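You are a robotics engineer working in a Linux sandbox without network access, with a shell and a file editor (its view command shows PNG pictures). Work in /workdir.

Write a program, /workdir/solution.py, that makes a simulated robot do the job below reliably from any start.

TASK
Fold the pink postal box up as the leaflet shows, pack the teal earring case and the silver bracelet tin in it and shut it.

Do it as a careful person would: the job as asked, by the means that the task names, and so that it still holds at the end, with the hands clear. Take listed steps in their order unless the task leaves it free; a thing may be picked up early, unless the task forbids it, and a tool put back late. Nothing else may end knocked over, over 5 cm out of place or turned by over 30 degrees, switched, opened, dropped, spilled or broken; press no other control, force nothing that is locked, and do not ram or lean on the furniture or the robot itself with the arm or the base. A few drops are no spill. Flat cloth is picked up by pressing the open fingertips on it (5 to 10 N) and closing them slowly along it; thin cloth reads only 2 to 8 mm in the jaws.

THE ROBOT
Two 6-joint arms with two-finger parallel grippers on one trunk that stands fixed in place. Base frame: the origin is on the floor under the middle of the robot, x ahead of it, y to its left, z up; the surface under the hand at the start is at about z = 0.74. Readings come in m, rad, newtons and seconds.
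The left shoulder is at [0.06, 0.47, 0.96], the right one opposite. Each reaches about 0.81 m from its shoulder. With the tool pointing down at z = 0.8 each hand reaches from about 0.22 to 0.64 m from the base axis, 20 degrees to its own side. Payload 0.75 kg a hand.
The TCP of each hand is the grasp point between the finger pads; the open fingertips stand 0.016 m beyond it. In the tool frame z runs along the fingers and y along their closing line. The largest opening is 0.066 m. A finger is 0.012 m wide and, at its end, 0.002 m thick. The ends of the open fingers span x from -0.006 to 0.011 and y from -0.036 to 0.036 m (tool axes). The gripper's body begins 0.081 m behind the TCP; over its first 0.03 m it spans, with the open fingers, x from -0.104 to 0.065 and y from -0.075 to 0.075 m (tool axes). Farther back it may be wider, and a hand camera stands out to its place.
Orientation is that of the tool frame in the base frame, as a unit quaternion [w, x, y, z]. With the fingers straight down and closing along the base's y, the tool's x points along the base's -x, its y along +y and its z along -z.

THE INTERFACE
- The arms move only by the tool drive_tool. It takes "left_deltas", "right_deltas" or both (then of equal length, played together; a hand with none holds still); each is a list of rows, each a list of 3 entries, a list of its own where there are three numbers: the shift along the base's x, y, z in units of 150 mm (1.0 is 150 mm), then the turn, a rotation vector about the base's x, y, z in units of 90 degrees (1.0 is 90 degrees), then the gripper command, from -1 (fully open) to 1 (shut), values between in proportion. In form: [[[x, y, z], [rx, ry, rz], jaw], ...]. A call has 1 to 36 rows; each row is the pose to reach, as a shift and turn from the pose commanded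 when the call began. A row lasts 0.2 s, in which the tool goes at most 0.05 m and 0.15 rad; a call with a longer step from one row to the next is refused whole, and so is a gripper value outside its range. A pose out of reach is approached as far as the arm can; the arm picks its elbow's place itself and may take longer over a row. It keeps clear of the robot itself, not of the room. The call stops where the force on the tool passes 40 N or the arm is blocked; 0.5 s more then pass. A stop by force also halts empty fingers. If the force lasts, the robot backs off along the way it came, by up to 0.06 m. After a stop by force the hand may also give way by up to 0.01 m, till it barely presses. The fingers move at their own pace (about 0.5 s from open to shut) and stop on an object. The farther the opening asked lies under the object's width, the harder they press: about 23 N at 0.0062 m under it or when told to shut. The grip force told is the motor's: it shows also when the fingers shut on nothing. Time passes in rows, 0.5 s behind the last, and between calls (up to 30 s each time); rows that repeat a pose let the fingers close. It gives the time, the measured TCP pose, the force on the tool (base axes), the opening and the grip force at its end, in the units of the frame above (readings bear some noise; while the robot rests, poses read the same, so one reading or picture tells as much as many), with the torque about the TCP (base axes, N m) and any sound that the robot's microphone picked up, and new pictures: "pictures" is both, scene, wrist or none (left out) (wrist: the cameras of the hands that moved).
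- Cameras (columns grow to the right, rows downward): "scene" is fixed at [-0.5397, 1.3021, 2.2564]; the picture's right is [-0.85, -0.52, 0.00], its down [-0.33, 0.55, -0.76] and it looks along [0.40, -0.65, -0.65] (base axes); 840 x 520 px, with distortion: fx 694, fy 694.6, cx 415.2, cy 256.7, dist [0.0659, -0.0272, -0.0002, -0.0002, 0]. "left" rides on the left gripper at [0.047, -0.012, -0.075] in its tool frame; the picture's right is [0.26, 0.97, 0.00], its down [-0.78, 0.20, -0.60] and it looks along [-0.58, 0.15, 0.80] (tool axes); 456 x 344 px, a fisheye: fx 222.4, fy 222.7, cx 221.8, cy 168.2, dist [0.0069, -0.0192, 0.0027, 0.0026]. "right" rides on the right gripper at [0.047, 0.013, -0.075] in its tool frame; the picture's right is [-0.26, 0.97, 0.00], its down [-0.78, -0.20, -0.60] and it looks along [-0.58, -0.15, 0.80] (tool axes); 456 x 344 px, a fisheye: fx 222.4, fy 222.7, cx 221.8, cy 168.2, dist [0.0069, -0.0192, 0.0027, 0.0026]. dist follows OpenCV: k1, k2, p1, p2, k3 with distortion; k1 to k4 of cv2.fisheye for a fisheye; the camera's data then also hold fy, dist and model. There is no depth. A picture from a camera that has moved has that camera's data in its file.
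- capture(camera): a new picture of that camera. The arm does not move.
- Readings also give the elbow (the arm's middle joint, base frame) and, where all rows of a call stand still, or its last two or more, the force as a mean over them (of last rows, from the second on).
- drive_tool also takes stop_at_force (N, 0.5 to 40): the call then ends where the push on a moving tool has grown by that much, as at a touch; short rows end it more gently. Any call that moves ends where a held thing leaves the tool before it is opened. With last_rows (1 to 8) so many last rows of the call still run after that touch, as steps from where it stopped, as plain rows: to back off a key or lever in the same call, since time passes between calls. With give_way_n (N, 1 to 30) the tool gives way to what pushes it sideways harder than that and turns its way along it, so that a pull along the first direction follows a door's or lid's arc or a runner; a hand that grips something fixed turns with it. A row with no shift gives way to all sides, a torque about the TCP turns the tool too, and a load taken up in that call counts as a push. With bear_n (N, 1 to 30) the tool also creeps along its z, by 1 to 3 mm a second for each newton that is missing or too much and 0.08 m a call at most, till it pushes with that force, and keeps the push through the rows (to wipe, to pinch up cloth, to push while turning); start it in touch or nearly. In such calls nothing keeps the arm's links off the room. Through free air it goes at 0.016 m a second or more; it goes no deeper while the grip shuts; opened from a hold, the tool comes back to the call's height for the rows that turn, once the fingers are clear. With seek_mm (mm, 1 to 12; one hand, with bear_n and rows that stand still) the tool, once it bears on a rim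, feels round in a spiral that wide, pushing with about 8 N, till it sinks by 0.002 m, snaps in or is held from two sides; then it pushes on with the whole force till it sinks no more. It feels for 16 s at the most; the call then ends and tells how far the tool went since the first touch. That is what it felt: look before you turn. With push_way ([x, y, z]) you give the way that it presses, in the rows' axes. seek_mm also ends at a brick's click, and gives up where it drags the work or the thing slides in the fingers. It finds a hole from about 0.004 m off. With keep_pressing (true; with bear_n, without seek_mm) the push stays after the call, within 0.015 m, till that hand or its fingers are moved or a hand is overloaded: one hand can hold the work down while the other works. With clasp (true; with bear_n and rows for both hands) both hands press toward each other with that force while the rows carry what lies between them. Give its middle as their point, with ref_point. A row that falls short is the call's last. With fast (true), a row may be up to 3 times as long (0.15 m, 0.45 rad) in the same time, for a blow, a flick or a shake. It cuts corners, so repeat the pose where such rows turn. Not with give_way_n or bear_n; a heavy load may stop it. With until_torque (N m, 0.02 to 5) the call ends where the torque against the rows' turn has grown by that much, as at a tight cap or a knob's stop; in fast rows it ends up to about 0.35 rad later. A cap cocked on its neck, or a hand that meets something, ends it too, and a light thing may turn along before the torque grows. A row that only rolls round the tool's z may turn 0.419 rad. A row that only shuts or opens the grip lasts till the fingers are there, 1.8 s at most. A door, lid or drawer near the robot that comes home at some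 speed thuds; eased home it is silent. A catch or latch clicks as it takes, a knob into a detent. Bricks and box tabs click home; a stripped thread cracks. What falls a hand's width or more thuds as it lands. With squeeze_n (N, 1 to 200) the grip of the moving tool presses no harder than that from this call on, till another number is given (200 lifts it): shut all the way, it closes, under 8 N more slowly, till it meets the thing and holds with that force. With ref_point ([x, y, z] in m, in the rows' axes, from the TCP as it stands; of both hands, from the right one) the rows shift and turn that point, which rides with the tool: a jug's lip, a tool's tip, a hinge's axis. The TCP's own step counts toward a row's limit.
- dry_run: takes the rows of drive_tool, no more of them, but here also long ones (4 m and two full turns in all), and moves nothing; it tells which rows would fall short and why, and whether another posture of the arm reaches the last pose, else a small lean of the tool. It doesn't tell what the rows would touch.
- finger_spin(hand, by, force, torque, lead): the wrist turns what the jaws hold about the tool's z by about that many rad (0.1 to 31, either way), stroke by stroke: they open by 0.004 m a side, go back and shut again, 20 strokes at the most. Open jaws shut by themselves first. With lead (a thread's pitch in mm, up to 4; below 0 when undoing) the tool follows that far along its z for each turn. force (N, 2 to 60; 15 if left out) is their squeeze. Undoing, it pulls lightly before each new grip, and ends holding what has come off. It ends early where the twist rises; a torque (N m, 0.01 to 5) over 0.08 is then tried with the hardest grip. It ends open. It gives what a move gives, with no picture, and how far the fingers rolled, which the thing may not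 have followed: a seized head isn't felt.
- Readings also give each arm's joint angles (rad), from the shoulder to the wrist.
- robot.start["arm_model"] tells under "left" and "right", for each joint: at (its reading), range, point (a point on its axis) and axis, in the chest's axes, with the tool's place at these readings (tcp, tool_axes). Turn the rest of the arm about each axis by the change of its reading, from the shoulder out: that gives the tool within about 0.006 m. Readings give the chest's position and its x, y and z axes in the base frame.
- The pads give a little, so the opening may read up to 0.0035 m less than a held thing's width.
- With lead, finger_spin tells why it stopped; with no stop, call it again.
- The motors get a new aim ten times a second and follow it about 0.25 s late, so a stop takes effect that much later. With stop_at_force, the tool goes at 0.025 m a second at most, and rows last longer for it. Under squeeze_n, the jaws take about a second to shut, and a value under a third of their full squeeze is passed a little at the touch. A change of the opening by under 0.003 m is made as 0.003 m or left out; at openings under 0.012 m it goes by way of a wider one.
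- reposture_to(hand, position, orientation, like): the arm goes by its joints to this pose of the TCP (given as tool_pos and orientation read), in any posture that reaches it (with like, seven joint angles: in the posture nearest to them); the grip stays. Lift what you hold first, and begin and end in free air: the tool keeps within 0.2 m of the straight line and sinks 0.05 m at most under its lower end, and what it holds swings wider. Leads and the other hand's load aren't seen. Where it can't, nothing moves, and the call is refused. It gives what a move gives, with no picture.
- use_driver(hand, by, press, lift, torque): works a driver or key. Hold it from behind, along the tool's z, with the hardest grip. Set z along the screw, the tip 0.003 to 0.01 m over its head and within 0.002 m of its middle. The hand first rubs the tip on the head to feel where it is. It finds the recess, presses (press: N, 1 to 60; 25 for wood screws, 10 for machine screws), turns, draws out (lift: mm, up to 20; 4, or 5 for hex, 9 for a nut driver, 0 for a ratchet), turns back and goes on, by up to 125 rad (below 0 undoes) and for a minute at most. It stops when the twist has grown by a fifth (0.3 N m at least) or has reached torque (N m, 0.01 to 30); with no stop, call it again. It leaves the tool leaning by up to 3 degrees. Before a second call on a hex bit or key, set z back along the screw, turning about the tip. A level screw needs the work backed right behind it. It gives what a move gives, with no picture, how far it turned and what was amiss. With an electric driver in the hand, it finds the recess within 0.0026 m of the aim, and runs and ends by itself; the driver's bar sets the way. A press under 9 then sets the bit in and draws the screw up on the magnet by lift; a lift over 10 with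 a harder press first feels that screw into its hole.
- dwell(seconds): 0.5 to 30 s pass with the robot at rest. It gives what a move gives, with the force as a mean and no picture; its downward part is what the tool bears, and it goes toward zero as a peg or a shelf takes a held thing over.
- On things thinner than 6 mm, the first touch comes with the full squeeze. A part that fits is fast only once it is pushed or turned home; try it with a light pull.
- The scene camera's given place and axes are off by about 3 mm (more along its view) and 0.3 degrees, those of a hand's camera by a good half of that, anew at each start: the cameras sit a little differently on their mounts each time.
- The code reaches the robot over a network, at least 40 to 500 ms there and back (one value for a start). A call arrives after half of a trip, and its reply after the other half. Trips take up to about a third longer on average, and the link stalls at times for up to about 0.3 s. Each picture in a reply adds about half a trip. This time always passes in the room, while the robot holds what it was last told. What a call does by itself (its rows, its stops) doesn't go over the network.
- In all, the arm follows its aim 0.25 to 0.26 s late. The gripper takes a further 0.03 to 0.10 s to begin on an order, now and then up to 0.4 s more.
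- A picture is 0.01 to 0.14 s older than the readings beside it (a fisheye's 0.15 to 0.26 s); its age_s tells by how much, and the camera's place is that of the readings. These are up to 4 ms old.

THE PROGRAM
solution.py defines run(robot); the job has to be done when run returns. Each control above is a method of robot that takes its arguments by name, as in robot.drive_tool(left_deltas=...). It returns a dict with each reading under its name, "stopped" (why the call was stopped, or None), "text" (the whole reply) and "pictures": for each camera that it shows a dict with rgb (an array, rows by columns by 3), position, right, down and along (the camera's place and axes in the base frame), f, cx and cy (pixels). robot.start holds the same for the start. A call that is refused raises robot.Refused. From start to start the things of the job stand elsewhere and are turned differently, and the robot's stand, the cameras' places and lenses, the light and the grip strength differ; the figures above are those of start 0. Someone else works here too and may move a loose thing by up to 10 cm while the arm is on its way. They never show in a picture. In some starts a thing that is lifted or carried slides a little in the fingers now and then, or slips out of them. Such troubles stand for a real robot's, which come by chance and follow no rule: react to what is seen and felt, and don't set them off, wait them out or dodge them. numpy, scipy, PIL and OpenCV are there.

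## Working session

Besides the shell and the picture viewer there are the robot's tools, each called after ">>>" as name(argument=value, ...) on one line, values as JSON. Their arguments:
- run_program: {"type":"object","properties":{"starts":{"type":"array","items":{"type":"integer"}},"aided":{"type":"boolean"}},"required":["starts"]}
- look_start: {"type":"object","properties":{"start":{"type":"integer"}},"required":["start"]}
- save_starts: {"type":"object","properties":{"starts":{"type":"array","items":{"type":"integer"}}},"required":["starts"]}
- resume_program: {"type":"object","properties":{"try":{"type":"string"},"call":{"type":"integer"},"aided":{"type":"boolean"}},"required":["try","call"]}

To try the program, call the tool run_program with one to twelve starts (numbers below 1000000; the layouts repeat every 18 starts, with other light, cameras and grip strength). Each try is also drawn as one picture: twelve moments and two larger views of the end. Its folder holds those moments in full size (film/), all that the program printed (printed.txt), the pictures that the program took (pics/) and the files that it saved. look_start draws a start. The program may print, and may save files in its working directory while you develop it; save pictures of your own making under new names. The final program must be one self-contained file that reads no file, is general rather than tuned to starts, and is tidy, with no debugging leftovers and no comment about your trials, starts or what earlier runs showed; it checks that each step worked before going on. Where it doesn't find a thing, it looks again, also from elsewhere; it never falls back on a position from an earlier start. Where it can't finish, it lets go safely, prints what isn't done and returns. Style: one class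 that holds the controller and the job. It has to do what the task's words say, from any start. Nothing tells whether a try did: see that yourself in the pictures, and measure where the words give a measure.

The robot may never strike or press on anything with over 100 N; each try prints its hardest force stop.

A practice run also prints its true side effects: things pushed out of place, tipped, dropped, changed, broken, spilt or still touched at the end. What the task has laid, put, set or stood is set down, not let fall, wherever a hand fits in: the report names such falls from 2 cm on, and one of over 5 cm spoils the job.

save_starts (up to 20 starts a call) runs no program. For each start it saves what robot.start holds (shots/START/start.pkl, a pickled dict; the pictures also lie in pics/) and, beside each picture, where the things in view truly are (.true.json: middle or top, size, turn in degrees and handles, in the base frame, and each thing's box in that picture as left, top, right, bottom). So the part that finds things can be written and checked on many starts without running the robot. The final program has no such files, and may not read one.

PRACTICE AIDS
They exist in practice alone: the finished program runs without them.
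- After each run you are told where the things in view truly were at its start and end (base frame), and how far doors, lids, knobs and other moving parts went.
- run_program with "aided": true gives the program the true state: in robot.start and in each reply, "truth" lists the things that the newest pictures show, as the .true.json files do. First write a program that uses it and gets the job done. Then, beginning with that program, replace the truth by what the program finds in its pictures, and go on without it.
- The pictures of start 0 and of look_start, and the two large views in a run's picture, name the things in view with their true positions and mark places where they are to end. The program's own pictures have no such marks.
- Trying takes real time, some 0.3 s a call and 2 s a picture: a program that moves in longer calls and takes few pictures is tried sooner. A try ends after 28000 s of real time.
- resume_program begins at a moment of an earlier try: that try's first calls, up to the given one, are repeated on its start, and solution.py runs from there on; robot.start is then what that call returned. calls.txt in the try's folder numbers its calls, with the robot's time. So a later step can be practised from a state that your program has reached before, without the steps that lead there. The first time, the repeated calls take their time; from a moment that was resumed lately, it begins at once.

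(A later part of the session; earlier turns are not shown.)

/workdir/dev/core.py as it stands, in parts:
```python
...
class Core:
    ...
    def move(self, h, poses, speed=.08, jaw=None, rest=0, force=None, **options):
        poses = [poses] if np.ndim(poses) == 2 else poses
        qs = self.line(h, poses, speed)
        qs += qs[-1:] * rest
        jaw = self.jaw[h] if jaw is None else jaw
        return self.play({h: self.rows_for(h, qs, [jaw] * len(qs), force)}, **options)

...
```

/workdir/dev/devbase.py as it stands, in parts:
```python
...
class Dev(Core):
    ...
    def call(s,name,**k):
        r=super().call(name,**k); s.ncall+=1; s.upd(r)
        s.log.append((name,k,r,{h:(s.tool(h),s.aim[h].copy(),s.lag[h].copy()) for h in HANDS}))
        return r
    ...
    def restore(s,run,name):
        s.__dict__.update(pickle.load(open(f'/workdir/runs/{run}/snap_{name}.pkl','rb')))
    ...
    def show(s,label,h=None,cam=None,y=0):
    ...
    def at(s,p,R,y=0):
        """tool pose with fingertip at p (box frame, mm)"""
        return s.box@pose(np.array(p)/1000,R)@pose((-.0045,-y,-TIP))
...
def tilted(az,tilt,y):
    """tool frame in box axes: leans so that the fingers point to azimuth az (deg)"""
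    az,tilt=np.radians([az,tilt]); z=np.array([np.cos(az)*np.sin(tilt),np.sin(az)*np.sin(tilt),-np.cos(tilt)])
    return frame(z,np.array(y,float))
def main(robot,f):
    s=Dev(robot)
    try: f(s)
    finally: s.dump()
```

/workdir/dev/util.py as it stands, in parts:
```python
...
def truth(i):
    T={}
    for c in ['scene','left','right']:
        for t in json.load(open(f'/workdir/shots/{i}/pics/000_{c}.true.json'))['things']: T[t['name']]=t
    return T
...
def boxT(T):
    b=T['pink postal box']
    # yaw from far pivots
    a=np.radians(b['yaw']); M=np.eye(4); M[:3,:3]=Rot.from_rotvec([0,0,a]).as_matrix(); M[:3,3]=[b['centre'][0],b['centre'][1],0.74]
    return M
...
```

>>> resume_program(try="006_start3", call=42, aided=true)

```text
start 3: the program ran to its end; ended at 143 s after 40 calls; force stops 0; side effects: post box lid is still touched; picture: runs/013_start3/film.png
truly, at the start (base frame, m): pink postal box middle [0.387, 0.05, 0.741], turned 160.0 degrees; teal earring case middle [0.391, -0.354, 0.757], turned 170.0 degrees; pink postal box inside top [0.387, 0.048, 0.743], turned 160.0 degrees; silver bracelet tin middle [0.366, -0.441, 0.757], turned 164.0 degrees; pink postal box back wall middle [0.356, -0.035, 0.741], turned to -0.0 degrees (shut 90.0, open 0.0); grey order pad middle [0.378, -0.398, 0.744], turned 164.0 degrees; pink postal box right side middle [0.279, 0.09, 0.741], turned to -0.0 degrees (shut 90.0, open 0.0); pink postal box right back ear middle [0.248, 0.008, 0.741], turned to 0.0 degrees (shut 90.0, open 0.0); pink postal box front wall middle [0.419, 0.135, 0.741], turned to -0.0 degrees (shut 90.0, open 0.0); pink postal box left side middle [0.496, 0.01, 0.741], turned to -0.0 degrees (shut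 90.0, open 0.0); pink postal box lid flap middle [0.298, -0.191, 0.741], turned to -0.0 degrees (shut 90.0, open 0.0); pink postal box lid middle [0.326, -0.115, 0.741], turned to -0.0 degrees (shut 90.0, open 0.0); pink postal box right front ear middle [0.309, 0.172, 0.741], turned to -0.0 degrees (shut 90.0, open 0.0); pink postal box left back ear middle [0.465, -0.072, 0.741], turned to 0.0 degrees (shut 90.0, open 0.0); pink postal box wall top middle [0.43, 0.165, 0.741], turned to -0.0 degrees (shut 90.0, open 0.0); pink postal box left lid wing middle [0.421, -0.154, 0.741], turned to 0.0 degrees (shut 90.0, open 0.0)
truly, at the end (base frame, m): pink postal box middle [0.391, 0.053, 0.742], turned 159.0 degrees; teal earring case middle [0.391, -0.354, 0.757], turned 170.0 degrees; pink postal box inside top [0.39, 0.052, 0.743], turned 159.0 degrees; pink postal box back wall middle [0.359, -0.032, 0.741], turned to -0.0 degrees (shut 90.0, open 0.0); pink postal box lid middle [0.328, -0.112, 0.741], turned to 0.1 degrees (shut 90.0, open 0.0); pink postal box lid flap middle [0.3, -0.187, 0.744], turned to 6.4 degrees (shut 90.0, open 0.0); pink postal box left lid wing middle [0.424, -0.151, 0.742], turned to 0.1 degrees (shut 90.0, open 0.0); pink postal box left back ear middle [0.468, -0.07, 0.742], turned to 0.0 degrees (shut 90.0, open 0.0); pink postal box right lid wing middle [0.231, -0.078, 0.742], turned to 0.1 degrees (shut 90.0, open 0.0); pink postal box right back ear middle [0.252, 0.012, 0.742], turned to -0.0 degrees (shut 90.0, open 0.0); pink postal box left side middle [0.499, 0.012, 0.741], turned to 0.0 degrees (shut 90.0, open 0.0); pink postal box right side middle [0.282, 0.094, 0.742], turned to 0.0 degrees (shut 90.0, open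 0.0); pink postal box front wall middle [0.423, 0.138, 0.742], turned to -0.0 degrees (shut 90.0, open 0.0); pink postal box left front ear middle [0.53, 0.094, 0.742], turned to 0.0 degrees (shut 90.0, open 0.0); pink postal box right front ear middle [0.314, 0.176, 0.742], turned to 0.0 degrees (shut 90.0, open 0.0); pink postal box wall top middle [0.434, 0.168, 0.742], turned to -0.0 degrees (shut 90.0, open 0.0)
truly, parts that move: pink postal box back wall turns from 90 (shut) to 0 (open) degrees: -0 at the start, -0.1 to -0 on the way, -0 at the end; pink postal box right side turns from 90 (shut) to 0 (open) degrees: -0 at the start, -0 to -0 on the way, 0 at the end; pink postal box right back ear turns from 90 (shut) to 0 (open) degrees: 0 at the start, 0 to 0 on the way, -0 at the end; pink postal box front wall turns from 90 (shut) to 0 (open) degrees: -0 at the start, -0 to -0 on the way, -0 at the end; pink postal box left side turns from 90 (shut) to 0 (open) degrees: -0 at the start, -0 to -0 on the way, 0 at the end; pink postal box lid flap turns from 90 (shut) to 0 (open) degrees: -0 at the start, -0 to 11.9 on the way, 6.4 at the end; pink postal box lid turns from 90 (shut) to 0 (open) degrees: -0 at the start, -0 to 2.5 on the way, 0.1 at the end; pink postal box right front ear turns from 90 (shut) to 0 (open) degrees: -0 at the start, -0 to -0 on the way, 0 at the end
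  goto left [0.91 0.99 0.84 0.63 1.2  1.87]
hold       #50 box 0,0,1 y0 t0  | l tip [ -3.3 140.    3.5] F [-4.  3. 11.] w 0.0
SNAP held call 50 /workdir/runs/013_start3
  goto right [ 0.84  0.17  2.17  0.12  0.59 -2.05]
down       #58 box 0,0,2 y0 t0  | r tip [ -1.9 286.2   1.1] F [ 1.  3. 10.] w 65.9
[[ 1.7739  0.3545 -0.3553]
 [ 0.3545  1.8707 -0.8228]
 [-0.3553 -0.8228  0.7246]]
SNAP a call 58 /workdir/runs/013_start3
push       #60 box -1,-0,2 y0 t0  | r tip [ -1.9 283.5   1.4] F [ 2. 12.  5.] w 65.9
a5         #62 box -1,-1,2 y-1 t0 flap=6 | r tip [ -1.8 282.    6.6] F [ 0.  9. -7.] w 65.9
a10        #64 box -1,-1,1 y-1 t0 flap=9 | r tip [ -1.6 281.6   9.6] F [-0.  9. -7.] w 65.9
a20        #66 box -1,-1,1 y-1 t0 flap=12 lid=2 | r tip [ -1.7 280.7  18. ] F [-0.  8. -7.] w 65.9
a30        #68 box -2,-2,2 y-1 t0 flap=12 lid=2 | r tip [ -1.4 280.2  18.4] F [ 0. 14.  1.] w 65.9
a45        #70 box -3,-4,1 y-1 t0 flap=6 | r tip [ -0.3 259.2  34.2] F [-1.  1. -3.] w 65.9
a60        #72 box -3,-4,1 y-1 t0  | r tip [ -1.8 249.3  41.6] F [ 1.  4. -2.] w 65.9
a75        #74 box -3,-4,1 y-1 t0  | r tip [ -1.5 241.4  40.8] F [1. 7. 1.] w 65.9
a90        #76 box -3,-4,2 y-1 t0  | r tip [ -1.6 231.1  42.9] F [2. 7. 1.] w 65.9
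a105       #78 box -3,-4,2 y-1 t0  | r tip [ -0.7 221.2  41.9] F [2. 9. 1.] w 65.9
a120       #80 box -3,-4,2 y-1 t0  | r tip [ -1.7 211.7  38.4] F [1. 8. 2.] w 65.9
off        #82 box -3,-4,2 y-1 t0 flap=6 | r tip [ -0.3 257.7  73.6] F [-3. -7. -3.] w 65.9
```

```bash
cd /workdir; cat > solution.py <<'E'
import sys; sys.path.insert(0,'/workdir/dev')
from devbase import *
def job(s):
    s.restore('013_start3','a')
    R=tilted(-90,12,[0,1,0]); h='right'; y=.033; B=s.box[:3,:3]
    P=lambda a,r:s.at((0,232.8+r*np.cos(np.radians(a)),1+r*np.sin(np.radians(a))),R,y)
    s.move(h,s.at((0,283,1),R,y),speed=.02,force=B@[0,-4,-.5],rest=2); s.show('push',h,'right',y)
    s.move(h,[P(8,49),P(16,49)],speed=.03,rest=1,force=B@[0,-4,1]); s.show('lift',h,'right',y)
    s.move(h,[P(16,57),s.at((0,289,3),R,y)],speed=.03,rest=1); s.show('down',h,'right',y)
    s.move(h,[s.at((0,281,2),R,y)],speed=.03,rest=1); s.show('in',h,'right',y)
    last=0
    for top in (30,60,90,120,150):
        s.move(h,[P(a,42) for a in range(last+15,top+1,15)],speed=.04,rest=2); s.show(f'a{top}',h,'right',y)
        last=max(0,top-60)
        s.move(h,[P(a,44) for a in range(top-15,last,-15)]+[P(last+5,46)],speed=.06,rest=2); s.show(f'back',h,'right',y)
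    for i in range(2):
        s.call('dwell',seconds=20); s.show('wait',h,'right',y)
def run(robot): main(robot,job)
E
```

```text
(no output)
```

>>> resume_program(try="013_start3", call=58, aided=true)

```text
start 3: the program ran to its end; ended at 200 s after 32 calls; force stops 0; side effects: post box lid is still touched; picture: runs/014_start3/film.png
truly, at the start (base frame, m): pink postal box middle [0.387, 0.05, 0.741], turned 160.0 degrees; teal earring case middle [0.391, -0.354, 0.757], turned 170.0 degrees; pink postal box inside top [0.387, 0.048, 0.743], turned 160.0 degrees; silver bracelet tin middle [0.366, -0.441, 0.757], turned 164.0 degrees; pink postal box back wall middle [0.356, -0.035, 0.741], turned to -0.0 degrees (shut 90.0, open 0.0); grey order pad middle [0.378, -0.398, 0.744], turned 164.0 degrees; pink postal box right side middle [0.279, 0.09, 0.741], turned to -0.0 degrees (shut 90.0, open 0.0); pink postal box right back ear middle [0.248, 0.008, 0.741], turned to 0.0 degrees (shut 90.0, open 0.0); pink postal box front wall middle [0.419, 0.135, 0.741], turned to -0.0 degrees (shut 90.0, open 0.0); pink postal box left side middle [0.496, 0.01, 0.741], turned to -0.0 degrees (shut 90.0, open 0.0); pink postal box lid flap middle [0.298, -0.191, 0.741], turned to -0.0 degrees (shut 90.0, open 0.0); pink postal box lid middle [0.326, -0.115, 0.741], turned to -0.0 degrees (shut 90.0, open 0.0); pink postal box right front ear middle [0.309, 0.172, 0.741], turned to -0.0 degrees (shut 90.0, open 0.0); pink postal box left back ear middle [0.465, -0.072, 0.741], turned to 0.0 degrees (shut 90.0, open 0.0); pink postal box wall top middle [0.43, 0.165, 0.741], turned to -0.0 degrees (shut 90.0, open 0.0); pink postal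 box left lid wing middle [0.421, -0.154, 0.741], turned to 0.0 degrees (shut 90.0, open 0.0)
truly, at the end (base frame, m): pink postal box middle [0.388, 0.051, 0.742], turned 160.0 degrees; teal earring case middle [0.391, -0.354, 0.757], turned 170.0 degrees; pink postal box inside top [0.388, 0.05, 0.743], turned 160.0 degrees; pink postal box back wall middle [0.357, -0.034, 0.741], turned to -0.1 degrees (shut 90.0, open 0.0); pink postal box lid middle [0.327, -0.114, 0.741], turned to 0.1 degrees (shut 90.0, open 0.0); pink postal box lid flap middle [0.298, -0.19, 0.741], turned to -0.0 degrees (shut 90.0, open 0.0); pink postal box left lid wing middle [0.422, -0.153, 0.742], turned to 0.2 degrees (shut 90.0, open 0.0); pink postal box left back ear middle [0.466, -0.071, 0.742], turned to -0.0 degrees (shut 90.0, open 0.0); pink postal box right lid wing middle [0.229, -0.081, 0.742], turned to 0.2 degrees (shut 90.0, open 0.0); pink postal box right back ear middle [0.249, 0.009, 0.742], turned to -0.0 degrees (shut 90.0, open 0.0); pink postal box left side middle [0.497, 0.011, 0.742], turned to 0.0 degrees (shut 90.0, open 0.0); pink postal box right side middle [0.28, 0.092, 0.742], turned to -0.0 degrees (shut 90.0, open 0.0); pink postal box front wall middle [0.42, 0.136, 0.742], turned to 0.0 degrees (shut 90.0, open 0.0); pink postal box left front ear middle [0.527, 0.093, 0.741], turned to 0.0 degrees (shut 90.0, open 0.0); pink postal box right front ear middle [0.311, 0.174, 0.742], turned to 0.0 degrees (shut 90.0, open 0.0); pink postal box wall top middle [0.431, 0.167, 0.742], turned to -0.0 degrees (shut 90.0, open 0.0)
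truly, parts that move: pink postal box back wall turns from 90 (shut) to 0 (open) degrees: -0 at the start, -0.1 to -0 on the way, -0.1 at the end; pink postal box right side turns from 90 (shut) to 0 (open) degrees: -0 at the start, -0 to -0 on the way, -0 at the end; pink postal box right back ear turns from 90 (shut) to 0 (open) degrees: 0 at the start, 0 to 0 on the way, -0 at the end; pink postal box front wall turns from 90 (shut) to 0 (open) degrees: -0 at the start, -0 to -0 on the way, 0 at the end; pink postal box left side turns from 90 (shut) to 0 (open) degrees: -0 at the start, -0 to -0 on the way, 0 at the end; pink postal box lid flap turns from 90 (shut) to 0 (open) degrees: -0 at the start, -0 to 10.9 on the way, -0 at the end; pink postal box lid turns from 90 (shut) to 0 (open) degrees: -0 at the start, -0 to 1.6 on the way, 0.1 at the end; pink postal box right front ear turns from 90 (shut) to 0 (open) degrees: -0 at the start, -0 to -0 on the way, 0 at the end
push       #60 box 0,0,2 y0 t0  | r tip [ -1.9 283.4   1.6] F [ 2. 12.  4.] w 65.9
lift       #62 box -1,-1,1 y0 t0 flap=11 lid=2 | r tip [ -1.8 281.5  14.8] F [-0.  9. -7.] w 65.9
down       #64 box -1,-1,1 y0 t0  | r tip [  1.  287.8   4.3] F [ 1. -2.  3.] w 65.9
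in         #66 box -1,-1,1 y0 t0  | r tip [ -0.6 282.6   2.5] F [1. 8. 3.] w 65.9
a30        #68 box -1,-1,2 y0 t0  | r tip [ -0.5 267.   26.6] F [-2.  2. -5.] w 65.9
back       #70 box -1,-1,2 y0 t0  | r tip [  1.2 276.3   6.3] F [-0. -2.  3.] w 65.9
a60        #72 box -1,-1,2 y0 t0  | r tip [ -2.  251.6  41.6] F [ 1.  3. -2.] w 65.9
back       #74 box -1,-1,2 y0 t0  | r tip [ -0.4 277.7   5.2] F [ 0. -2.  3.] w 65.9
a90        #76 box -1,-1,2 y0 t0  | r tip [ -0.7 232.2  46.2] F [2. 7. 1.] w 65.9
back       #78 box -1,-1,2 y0 t0  | r tip [  0.7 269.4  30.6] F [-2. -8. -3.] w 65.9
a120       #80 box -1,-1,2 y0 t0  | r tip [ -1.6 210.7  40.5] F [1. 8. 1.] w 65.9
back       #82 box -1,-1,2 y0 t0  | r tip [ -0.6 249.4  46.2] F [-1. -8. -3.] w 65.9
a150       #84 box -1,-1,2 y0 t0  | r tip [ -0.1 195.8  27.2] F [ 4. 16. 10.] w 64.7
back       #86 box -1,-1,2 y0 t0  | r tip [  0.6 226.7  51.1] F [-2. -8. -3.] w 65.9
wait       #88 box -1,-1,2 y0 t0  | r tip [ -0.1 228.2  52.3] F [-0. -4. -2.] w 65.9
wait       #90 box -1,-1,2 y0 t0  | r tip [ -0.7 228.   53.1] F [-0. -2. -2.] w 65.9
```

```bash
cd /workdir; cat > solution.py <<'E'
import sys; sys.path.insert(0,'/workdir/dev')
from devbase import *
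def job(s):
    s.restore('013_start3','a')
    R=tilted(-90,12,[0,1,0]); h='right'; y=.033; B=s.box[:3,:3]
    P=lambda a,r:s.at((0,232.8+r*np.cos(np.radians(a)),1+r*np.sin(np.radians(a))),R,y)
    s.move(h,s.at((0,283,1),R,y),speed=.02,force=B@[0,-4,-.5],rest=2); s.show('push',h,'right',y)
    for a in (10,20,27,35):
        s.move(h,[P(a,49)],speed=.03,rest=1,force=B@[0,-4,2]); s.show('lift',h,'right',y)
    s.move(h,[P(30,64)],speed=.03,rest=1); s.show('out',h,'right',y)
    s.call('dwell',seconds=10); s.show('wait',h,'right',y)
    s.move(h,[s.at((0,295,3),R,y)],speed=.03,rest=1); s.show('down',h,'right',y)
    s.move(h,[s.at((0,281,2),R,y)],speed=.03,rest=1); s.show('in',h,'right',y)
    last=0
    for top in (30,60,90,120,140):
        s.move(h,[P(a,42) for a in range(last+15,top+1,15)],speed=.04,rest=2); s.show(f'a{top}',h,'right',y)
        last=max(0,top-60)
        s.move(h,[P(a,44) for a in range(top-15,last,-15)]+[P(last+5,46)],speed=.06,rest=2); s.show(f'back',h,'right',y)
    for i in range(2):
        s.call('dwell',seconds=20); s.show('wait',h,'right',y)
def run(robot): main(robot,job)
E
```

```text
(no output)
```

>>> resume_program(try="013_start3", call=58, aided=true)

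```text
start 3: the program ran to its end; ended at 217 s after 42 calls; force stops 0; side effects: post box lid is still touched; picture: runs/015_start3/film.png
truly, at the start (base frame, m): pink postal box middle [0.387, 0.05, 0.741], turned 160.0 degrees; teal earring case middle [0.391, -0.354, 0.757], turned 170.0 degrees; pink postal box inside top [0.387, 0.048, 0.743], turned 160.0 degrees; silver bracelet tin middle [0.366, -0.441, 0.757], turned 164.0 degrees; pink postal box back wall middle [0.356, -0.035, 0.741], turned to -0.0 degrees (shut 90.0, open 0.0); grey order pad middle [0.378, -0.398, 0.744], turned 164.0 degrees; pink postal box right side middle [0.279, 0.09, 0.741], turned to -0.0 degrees (shut 90.0, open 0.0); pink postal box right back ear middle [0.248, 0.008, 0.741], turned to 0.0 degrees (shut 90.0, open 0.0); pink postal box front wall middle [0.419, 0.135, 0.741], turned to -0.0 degrees (shut 90.0, open 0.0); pink postal box left side middle [0.496, 0.01, 0.741], turned to -0.0 degrees (shut 90.0, open 0.0); pink postal box lid flap middle [0.298, -0.191, 0.741], turned to -0.0 degrees (shut 90.0, open 0.0); pink postal box lid middle [0.326, -0.115, 0.741], turned to -0.0 degrees (shut 90.0, open 0.0); pink postal box right front ear middle [0.309, 0.172, 0.741], turned to -0.0 degrees (shut 90.0, open 0.0); pink postal box left back ear middle [0.465, -0.072, 0.741], turned to 0.0 degrees (shut 90.0, open 0.0); pink postal box wall top middle [0.43, 0.165, 0.741], turned to -0.0 degrees (shut 90.0, open 0.0); pink postal box left lid wing middle [0.421, -0.154, 0.741], turned to 0.0 degrees (shut 90.0, open 0.0)
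truly, at the end (base frame, m): pink postal box middle [0.389, 0.053, 0.742], turned 160.0 degrees; teal earring case middle [0.391, -0.354, 0.757], turned 170.0 degrees; pink postal box inside top [0.388, 0.051, 0.743], turned 160.0 degrees; silver bracelet tin middle [0.366, -0.441, 0.757], turned 164.0 degrees; pink postal box back wall middle [0.357, -0.033, 0.741], turned to -0.0 degrees (shut 90.0, open 0.0); pink postal box lid middle [0.328, -0.113, 0.741], turned to 0.1 degrees (shut 90.0, open 0.0); pink postal box lid flap middle [0.306, -0.174, 0.765], turned to 70.1 degrees (shut 90.0, open 0.0); pink postal box left lid wing middle [0.424, -0.151, 0.742], turned to 0.2 degrees (shut 90.0, open 0.0); pink postal box left back ear middle [0.467, -0.069, 0.741], turned to 0.0 degrees (shut 90.0, open 0.0); pink postal box right lid wing middle [0.231, -0.08, 0.742], turned to 0.2 degrees (shut 90.0, open 0.0); pink postal box right back ear middle [0.25, 0.01, 0.742], turned to -0.0 degrees (shut 90.0, open 0.0); pink postal box left side middle [0.497, 0.013, 0.741], turned to 0.0 degrees (shut 90.0, open 0.0); pink postal box right side middle [0.28, 0.092, 0.742], turned to -0.0 degrees (shut 90.0, open 0.0); pink postal box front wall middle [0.42, 0.138, 0.742], turned to -0.0 degrees (shut 90.0, open 0.0); pink postal box left front ear middle [0.527, 0.095, 0.742], turned to 0.0 degrees (shut 90.0, open 0.0); pink postal box right front ear middle [0.31, 0.175, 0.742], turned to -0.0 degrees (shut 90.0, open 0.0)
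truly, parts that move: pink postal box back wall turns from 90 (shut) to 0 (open) degrees: -0 at the start, -0.1 to -0 on the way, -0 at the end; pink postal box right side turns from 90 (shut) to 0 (open) degrees: -0 at the start, -0 to -0 on the way, -0 at the end; pink postal box right back ear turns from 90 (shut) to 0 (open) degrees: 0 at the start, 0 to 0 on the way, -0 at the end; pink postal box front wall turns from 90 (shut) to 0 (open) degrees: -0 at the start, -0 to -0 on the way, -0 at the end; pink postal box left side turns from 90 (shut) to 0 (open) degrees: -0 at the start, -0 to -0 on the way, 0 at the end; pink postal box lid flap turns from 90 (shut) to 0 (open) degrees: -0 at the start, -0 to 134.6 on the way, 70.1 at the end; pink postal box lid turns from 90 (shut) to 0 (open) degrees: -0 at the start, -0 to 3.5 on the way, 0.1 at the end; pink postal box right front ear turns from 90 (shut) to 0 (open) degrees: -0 at the start, -0 to -0 on the way, -0 at the end
push       #60 box 0,0,2 y0 t0  | r tip [ -1.9 283.4   1.6] F [ 2. 12.  4.] w 65.9
lift       #62 box -1,-1,2 y0 t0 flap=10 | r tip [ -1.9 281.7  10.6] F [-0.  9. -7.] w 65.9
lift       #64 box -1,-1,2 y0 t0 flap=13 lid=2 | r tip [ -2.5 280.3  19. ] F [-1.  9. -6.] w 65.9
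lift       #66 box -0,-2,1 y0 t0 flap=15 lid=4 | r tip [ -2.8 279.2  24. ] F [ 0. 10. -7.] w 65.9
lift       #68 box -0,-2,1 y0 t0 flap=4 | r tip [ -1.5 262.5  38. ] F [ 0.  1. -4.] w 65.9
out        #70 box -0,-2,1 y0 t0 flap=4 | r tip [  0.  284.9  37.1] F [-2. -6. -3.] w 65.9
wait       #72 box -0,-2,2 y0 t0 flap=4 | r tip [  0.2 286.3  37.2] F [-1. -4. -3.] w 65.9
down       #74 box -0,-2,2 y0 t0 flap=4 | r tip [  0.3 293.6   4.1] F [ 0. -2.  3.] w 65.9
in         #76 box -0,-2,2 y0 t0 flap=4 | r tip [ -1.9 281.3   2.5] F [1. 7. 1.] w 65.9
a30        #78 box -0,-2,2 y0 t0 flap=22 lid=1 | r tip [ -1.6 277.4  19.9] F [-0.  8. -6.] w 65.9
back       #80 box -1,-3,2 y0 t0 flap=8 | r tip [ -1.8 280.5   5.6] F [-1. -1.  4.] w 65.9
a60        #82 box -1,-4,2 y0 t0 flap=60 | r tip [ -1.5 256.6  39.4] F [ 1.  7. -3.] w 65.9
back       #84 box -1,-4,2 y0 t0 flap=28 | r tip [  0.7 277.7   6. ] F [-0. -1.  3.] w 65.9
a90        #86 box -1,-4,2 y0 t0 flap=87 | r tip [ -1.1 235.2  43.9] F [ 1. 10. -0.] w 65.9
back       #88 box -1,-4,2 y0 t0 flap=43 | r tip [  0.7 267.9  32.1] F [-1. -6. -4.] w 65.9
a120       #90 box -1,-4,2 y0 t0 flap=119 | r tip [ -1.  211.9  40. ] F [ 2. 10.  3.] w 65.9
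back       #92 box -1,-4,2 y0 t0 flap=68 | r tip [ -0.7 250.9  45.5] F [-1. -7. -4.] w 65.9
a140       #94 box -1,-4,2 y0 t0 flap=135 | r tip [ -2.2 203.2  32.6] F [1. 9. 2.] w 65.9
back       #96 box -1,-4,2 y0 t0 flap=87 | r tip [  1.3 235.3  50.9] F [-2. -8. -3.] w 65.9
wait       #98 box -1,-4,2 y0 t0 flap=85 | r tip [  0.8 236.6  51.5] F [-1. -3. -2.] w 65.9
wait       #100 box -1,-4,2 y0 t0 flap=70 | r tip [  0.  236.3  52.8] F [-0. -2. -1.] w 65.9
```

```bash
cd /workdir
cd dev; python3 - <<'E'
from util import *
for i in (3,5,10):
    T=truth(i); M=boxT(T); Mi=np.linalg.inv(M)
    for n,t in T.items():
        if 'pivot' in t: print(i,n[16:].ljust(16),((Mi@np.r_[t['pivot'],1])[:3]*1000).round(1),((Mi@np.r_[t['centre'],1])[:3]*1000).round(1))
E
```

```text
3 back wall        [-0.1 61.7  1. ] [ 0.1 90.5  1. ]
3 right side       [86.4 -0.5  1. ] [115.2  -0.6   1. ]
3 right back ear   [116.4  57.3   1. ] [116.3  87.    1. ]
3 front wall       [ -0.8 -62.    1. ] [ -1.  -90.8   1. ]
3 left side        [-86.4   0.5   1. ] [-116.1    0.3    1. ]
3 lid flap         [  1.6 232.6   1. ] [  1.2 256.9   1. ]
3 lid              [  0.2 119.3   1. ] [  0.9 175.9   1. ]
3 right front ear  [116.1 -58.8   1. ] [115. -88.   1.]
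3 left back ear    [-116.1   58.8    1. ] [-115.   88.    1.]
3 wall top         [  -1.2 -119.6    1. ] [  -1.1 -122.8    1. ]
3 left lid wing    [-81.4 176.8   1. ] [-101.7  180.1    1. ]
5 lid flap         [  0.7 232.9   1. ] [  0.6 257.    1. ]
5 right side       [86.4 -0.5  1. ] [115.4   0.1   1. ]
5 right lid wing   [ 83.  175.9   1. ] [103.8 178.7   1. ]
5 lid              [  0.6 119.5   1. ] [  0.6 176.7   1. ]
5 right front ear  [116.5 -58.1   1. ] [115.1 -88.3   1. ]
5 right back ear   [116.4  57.4   1. ] [115.8  87.4   1. ]
5 front wall       [  0.3 -61.2   1. ] [ -0.1 -90.4   1. ]
5 back wall        [ 0.7 61.3  1. ] [ 0.1 90.4  1. ]
5 left lid wing    [-81.7 176.6   1. ] [-102.1  179.8    1. ]
5 wall top         [  -0.6 -119.5    1. ] [  -0.2 -123.5    1. ]
5 inner wall       [   0.  -126.5    1. ] [  -0.5 -154.6    1. ]
10 left front ear   [-115.4  -59.1    1. ] [-115.   -88.7    1. ]
10 lid flap         [ -1.7 232.6   1. ] [ -1.  256.9   1. ]
10 wall top         [   1.2 -119.4    1. ] [   0.5 -123.4    1. ]
10 right lid wing   [ 81.2 176.8   1. ] [102.2 179.8   1. ]
10 front wall       [  0.1 -62.2   1. ] [  0.7 -90.8   1. ]
10 inner wall       [   0.9 -126.5    1. ] [   1.4 -155.1    1. ]
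10 left side        [-86.7  -0.5   1. ] [-115.3   -1.     1. ]
10 lid              [ -0.3 119.2   1. ] [ -0.4 176.3   1. ]
10 right back ear   [116.4  58.9   1. ] [114.8  87.7   1. ]
10 back wall        [-0.3 61.2  1. ] [-0.7 90.8  1. ]
10 left back ear    [-116.2   57.2    1. ] [-115.6   86.6    1. ]
```

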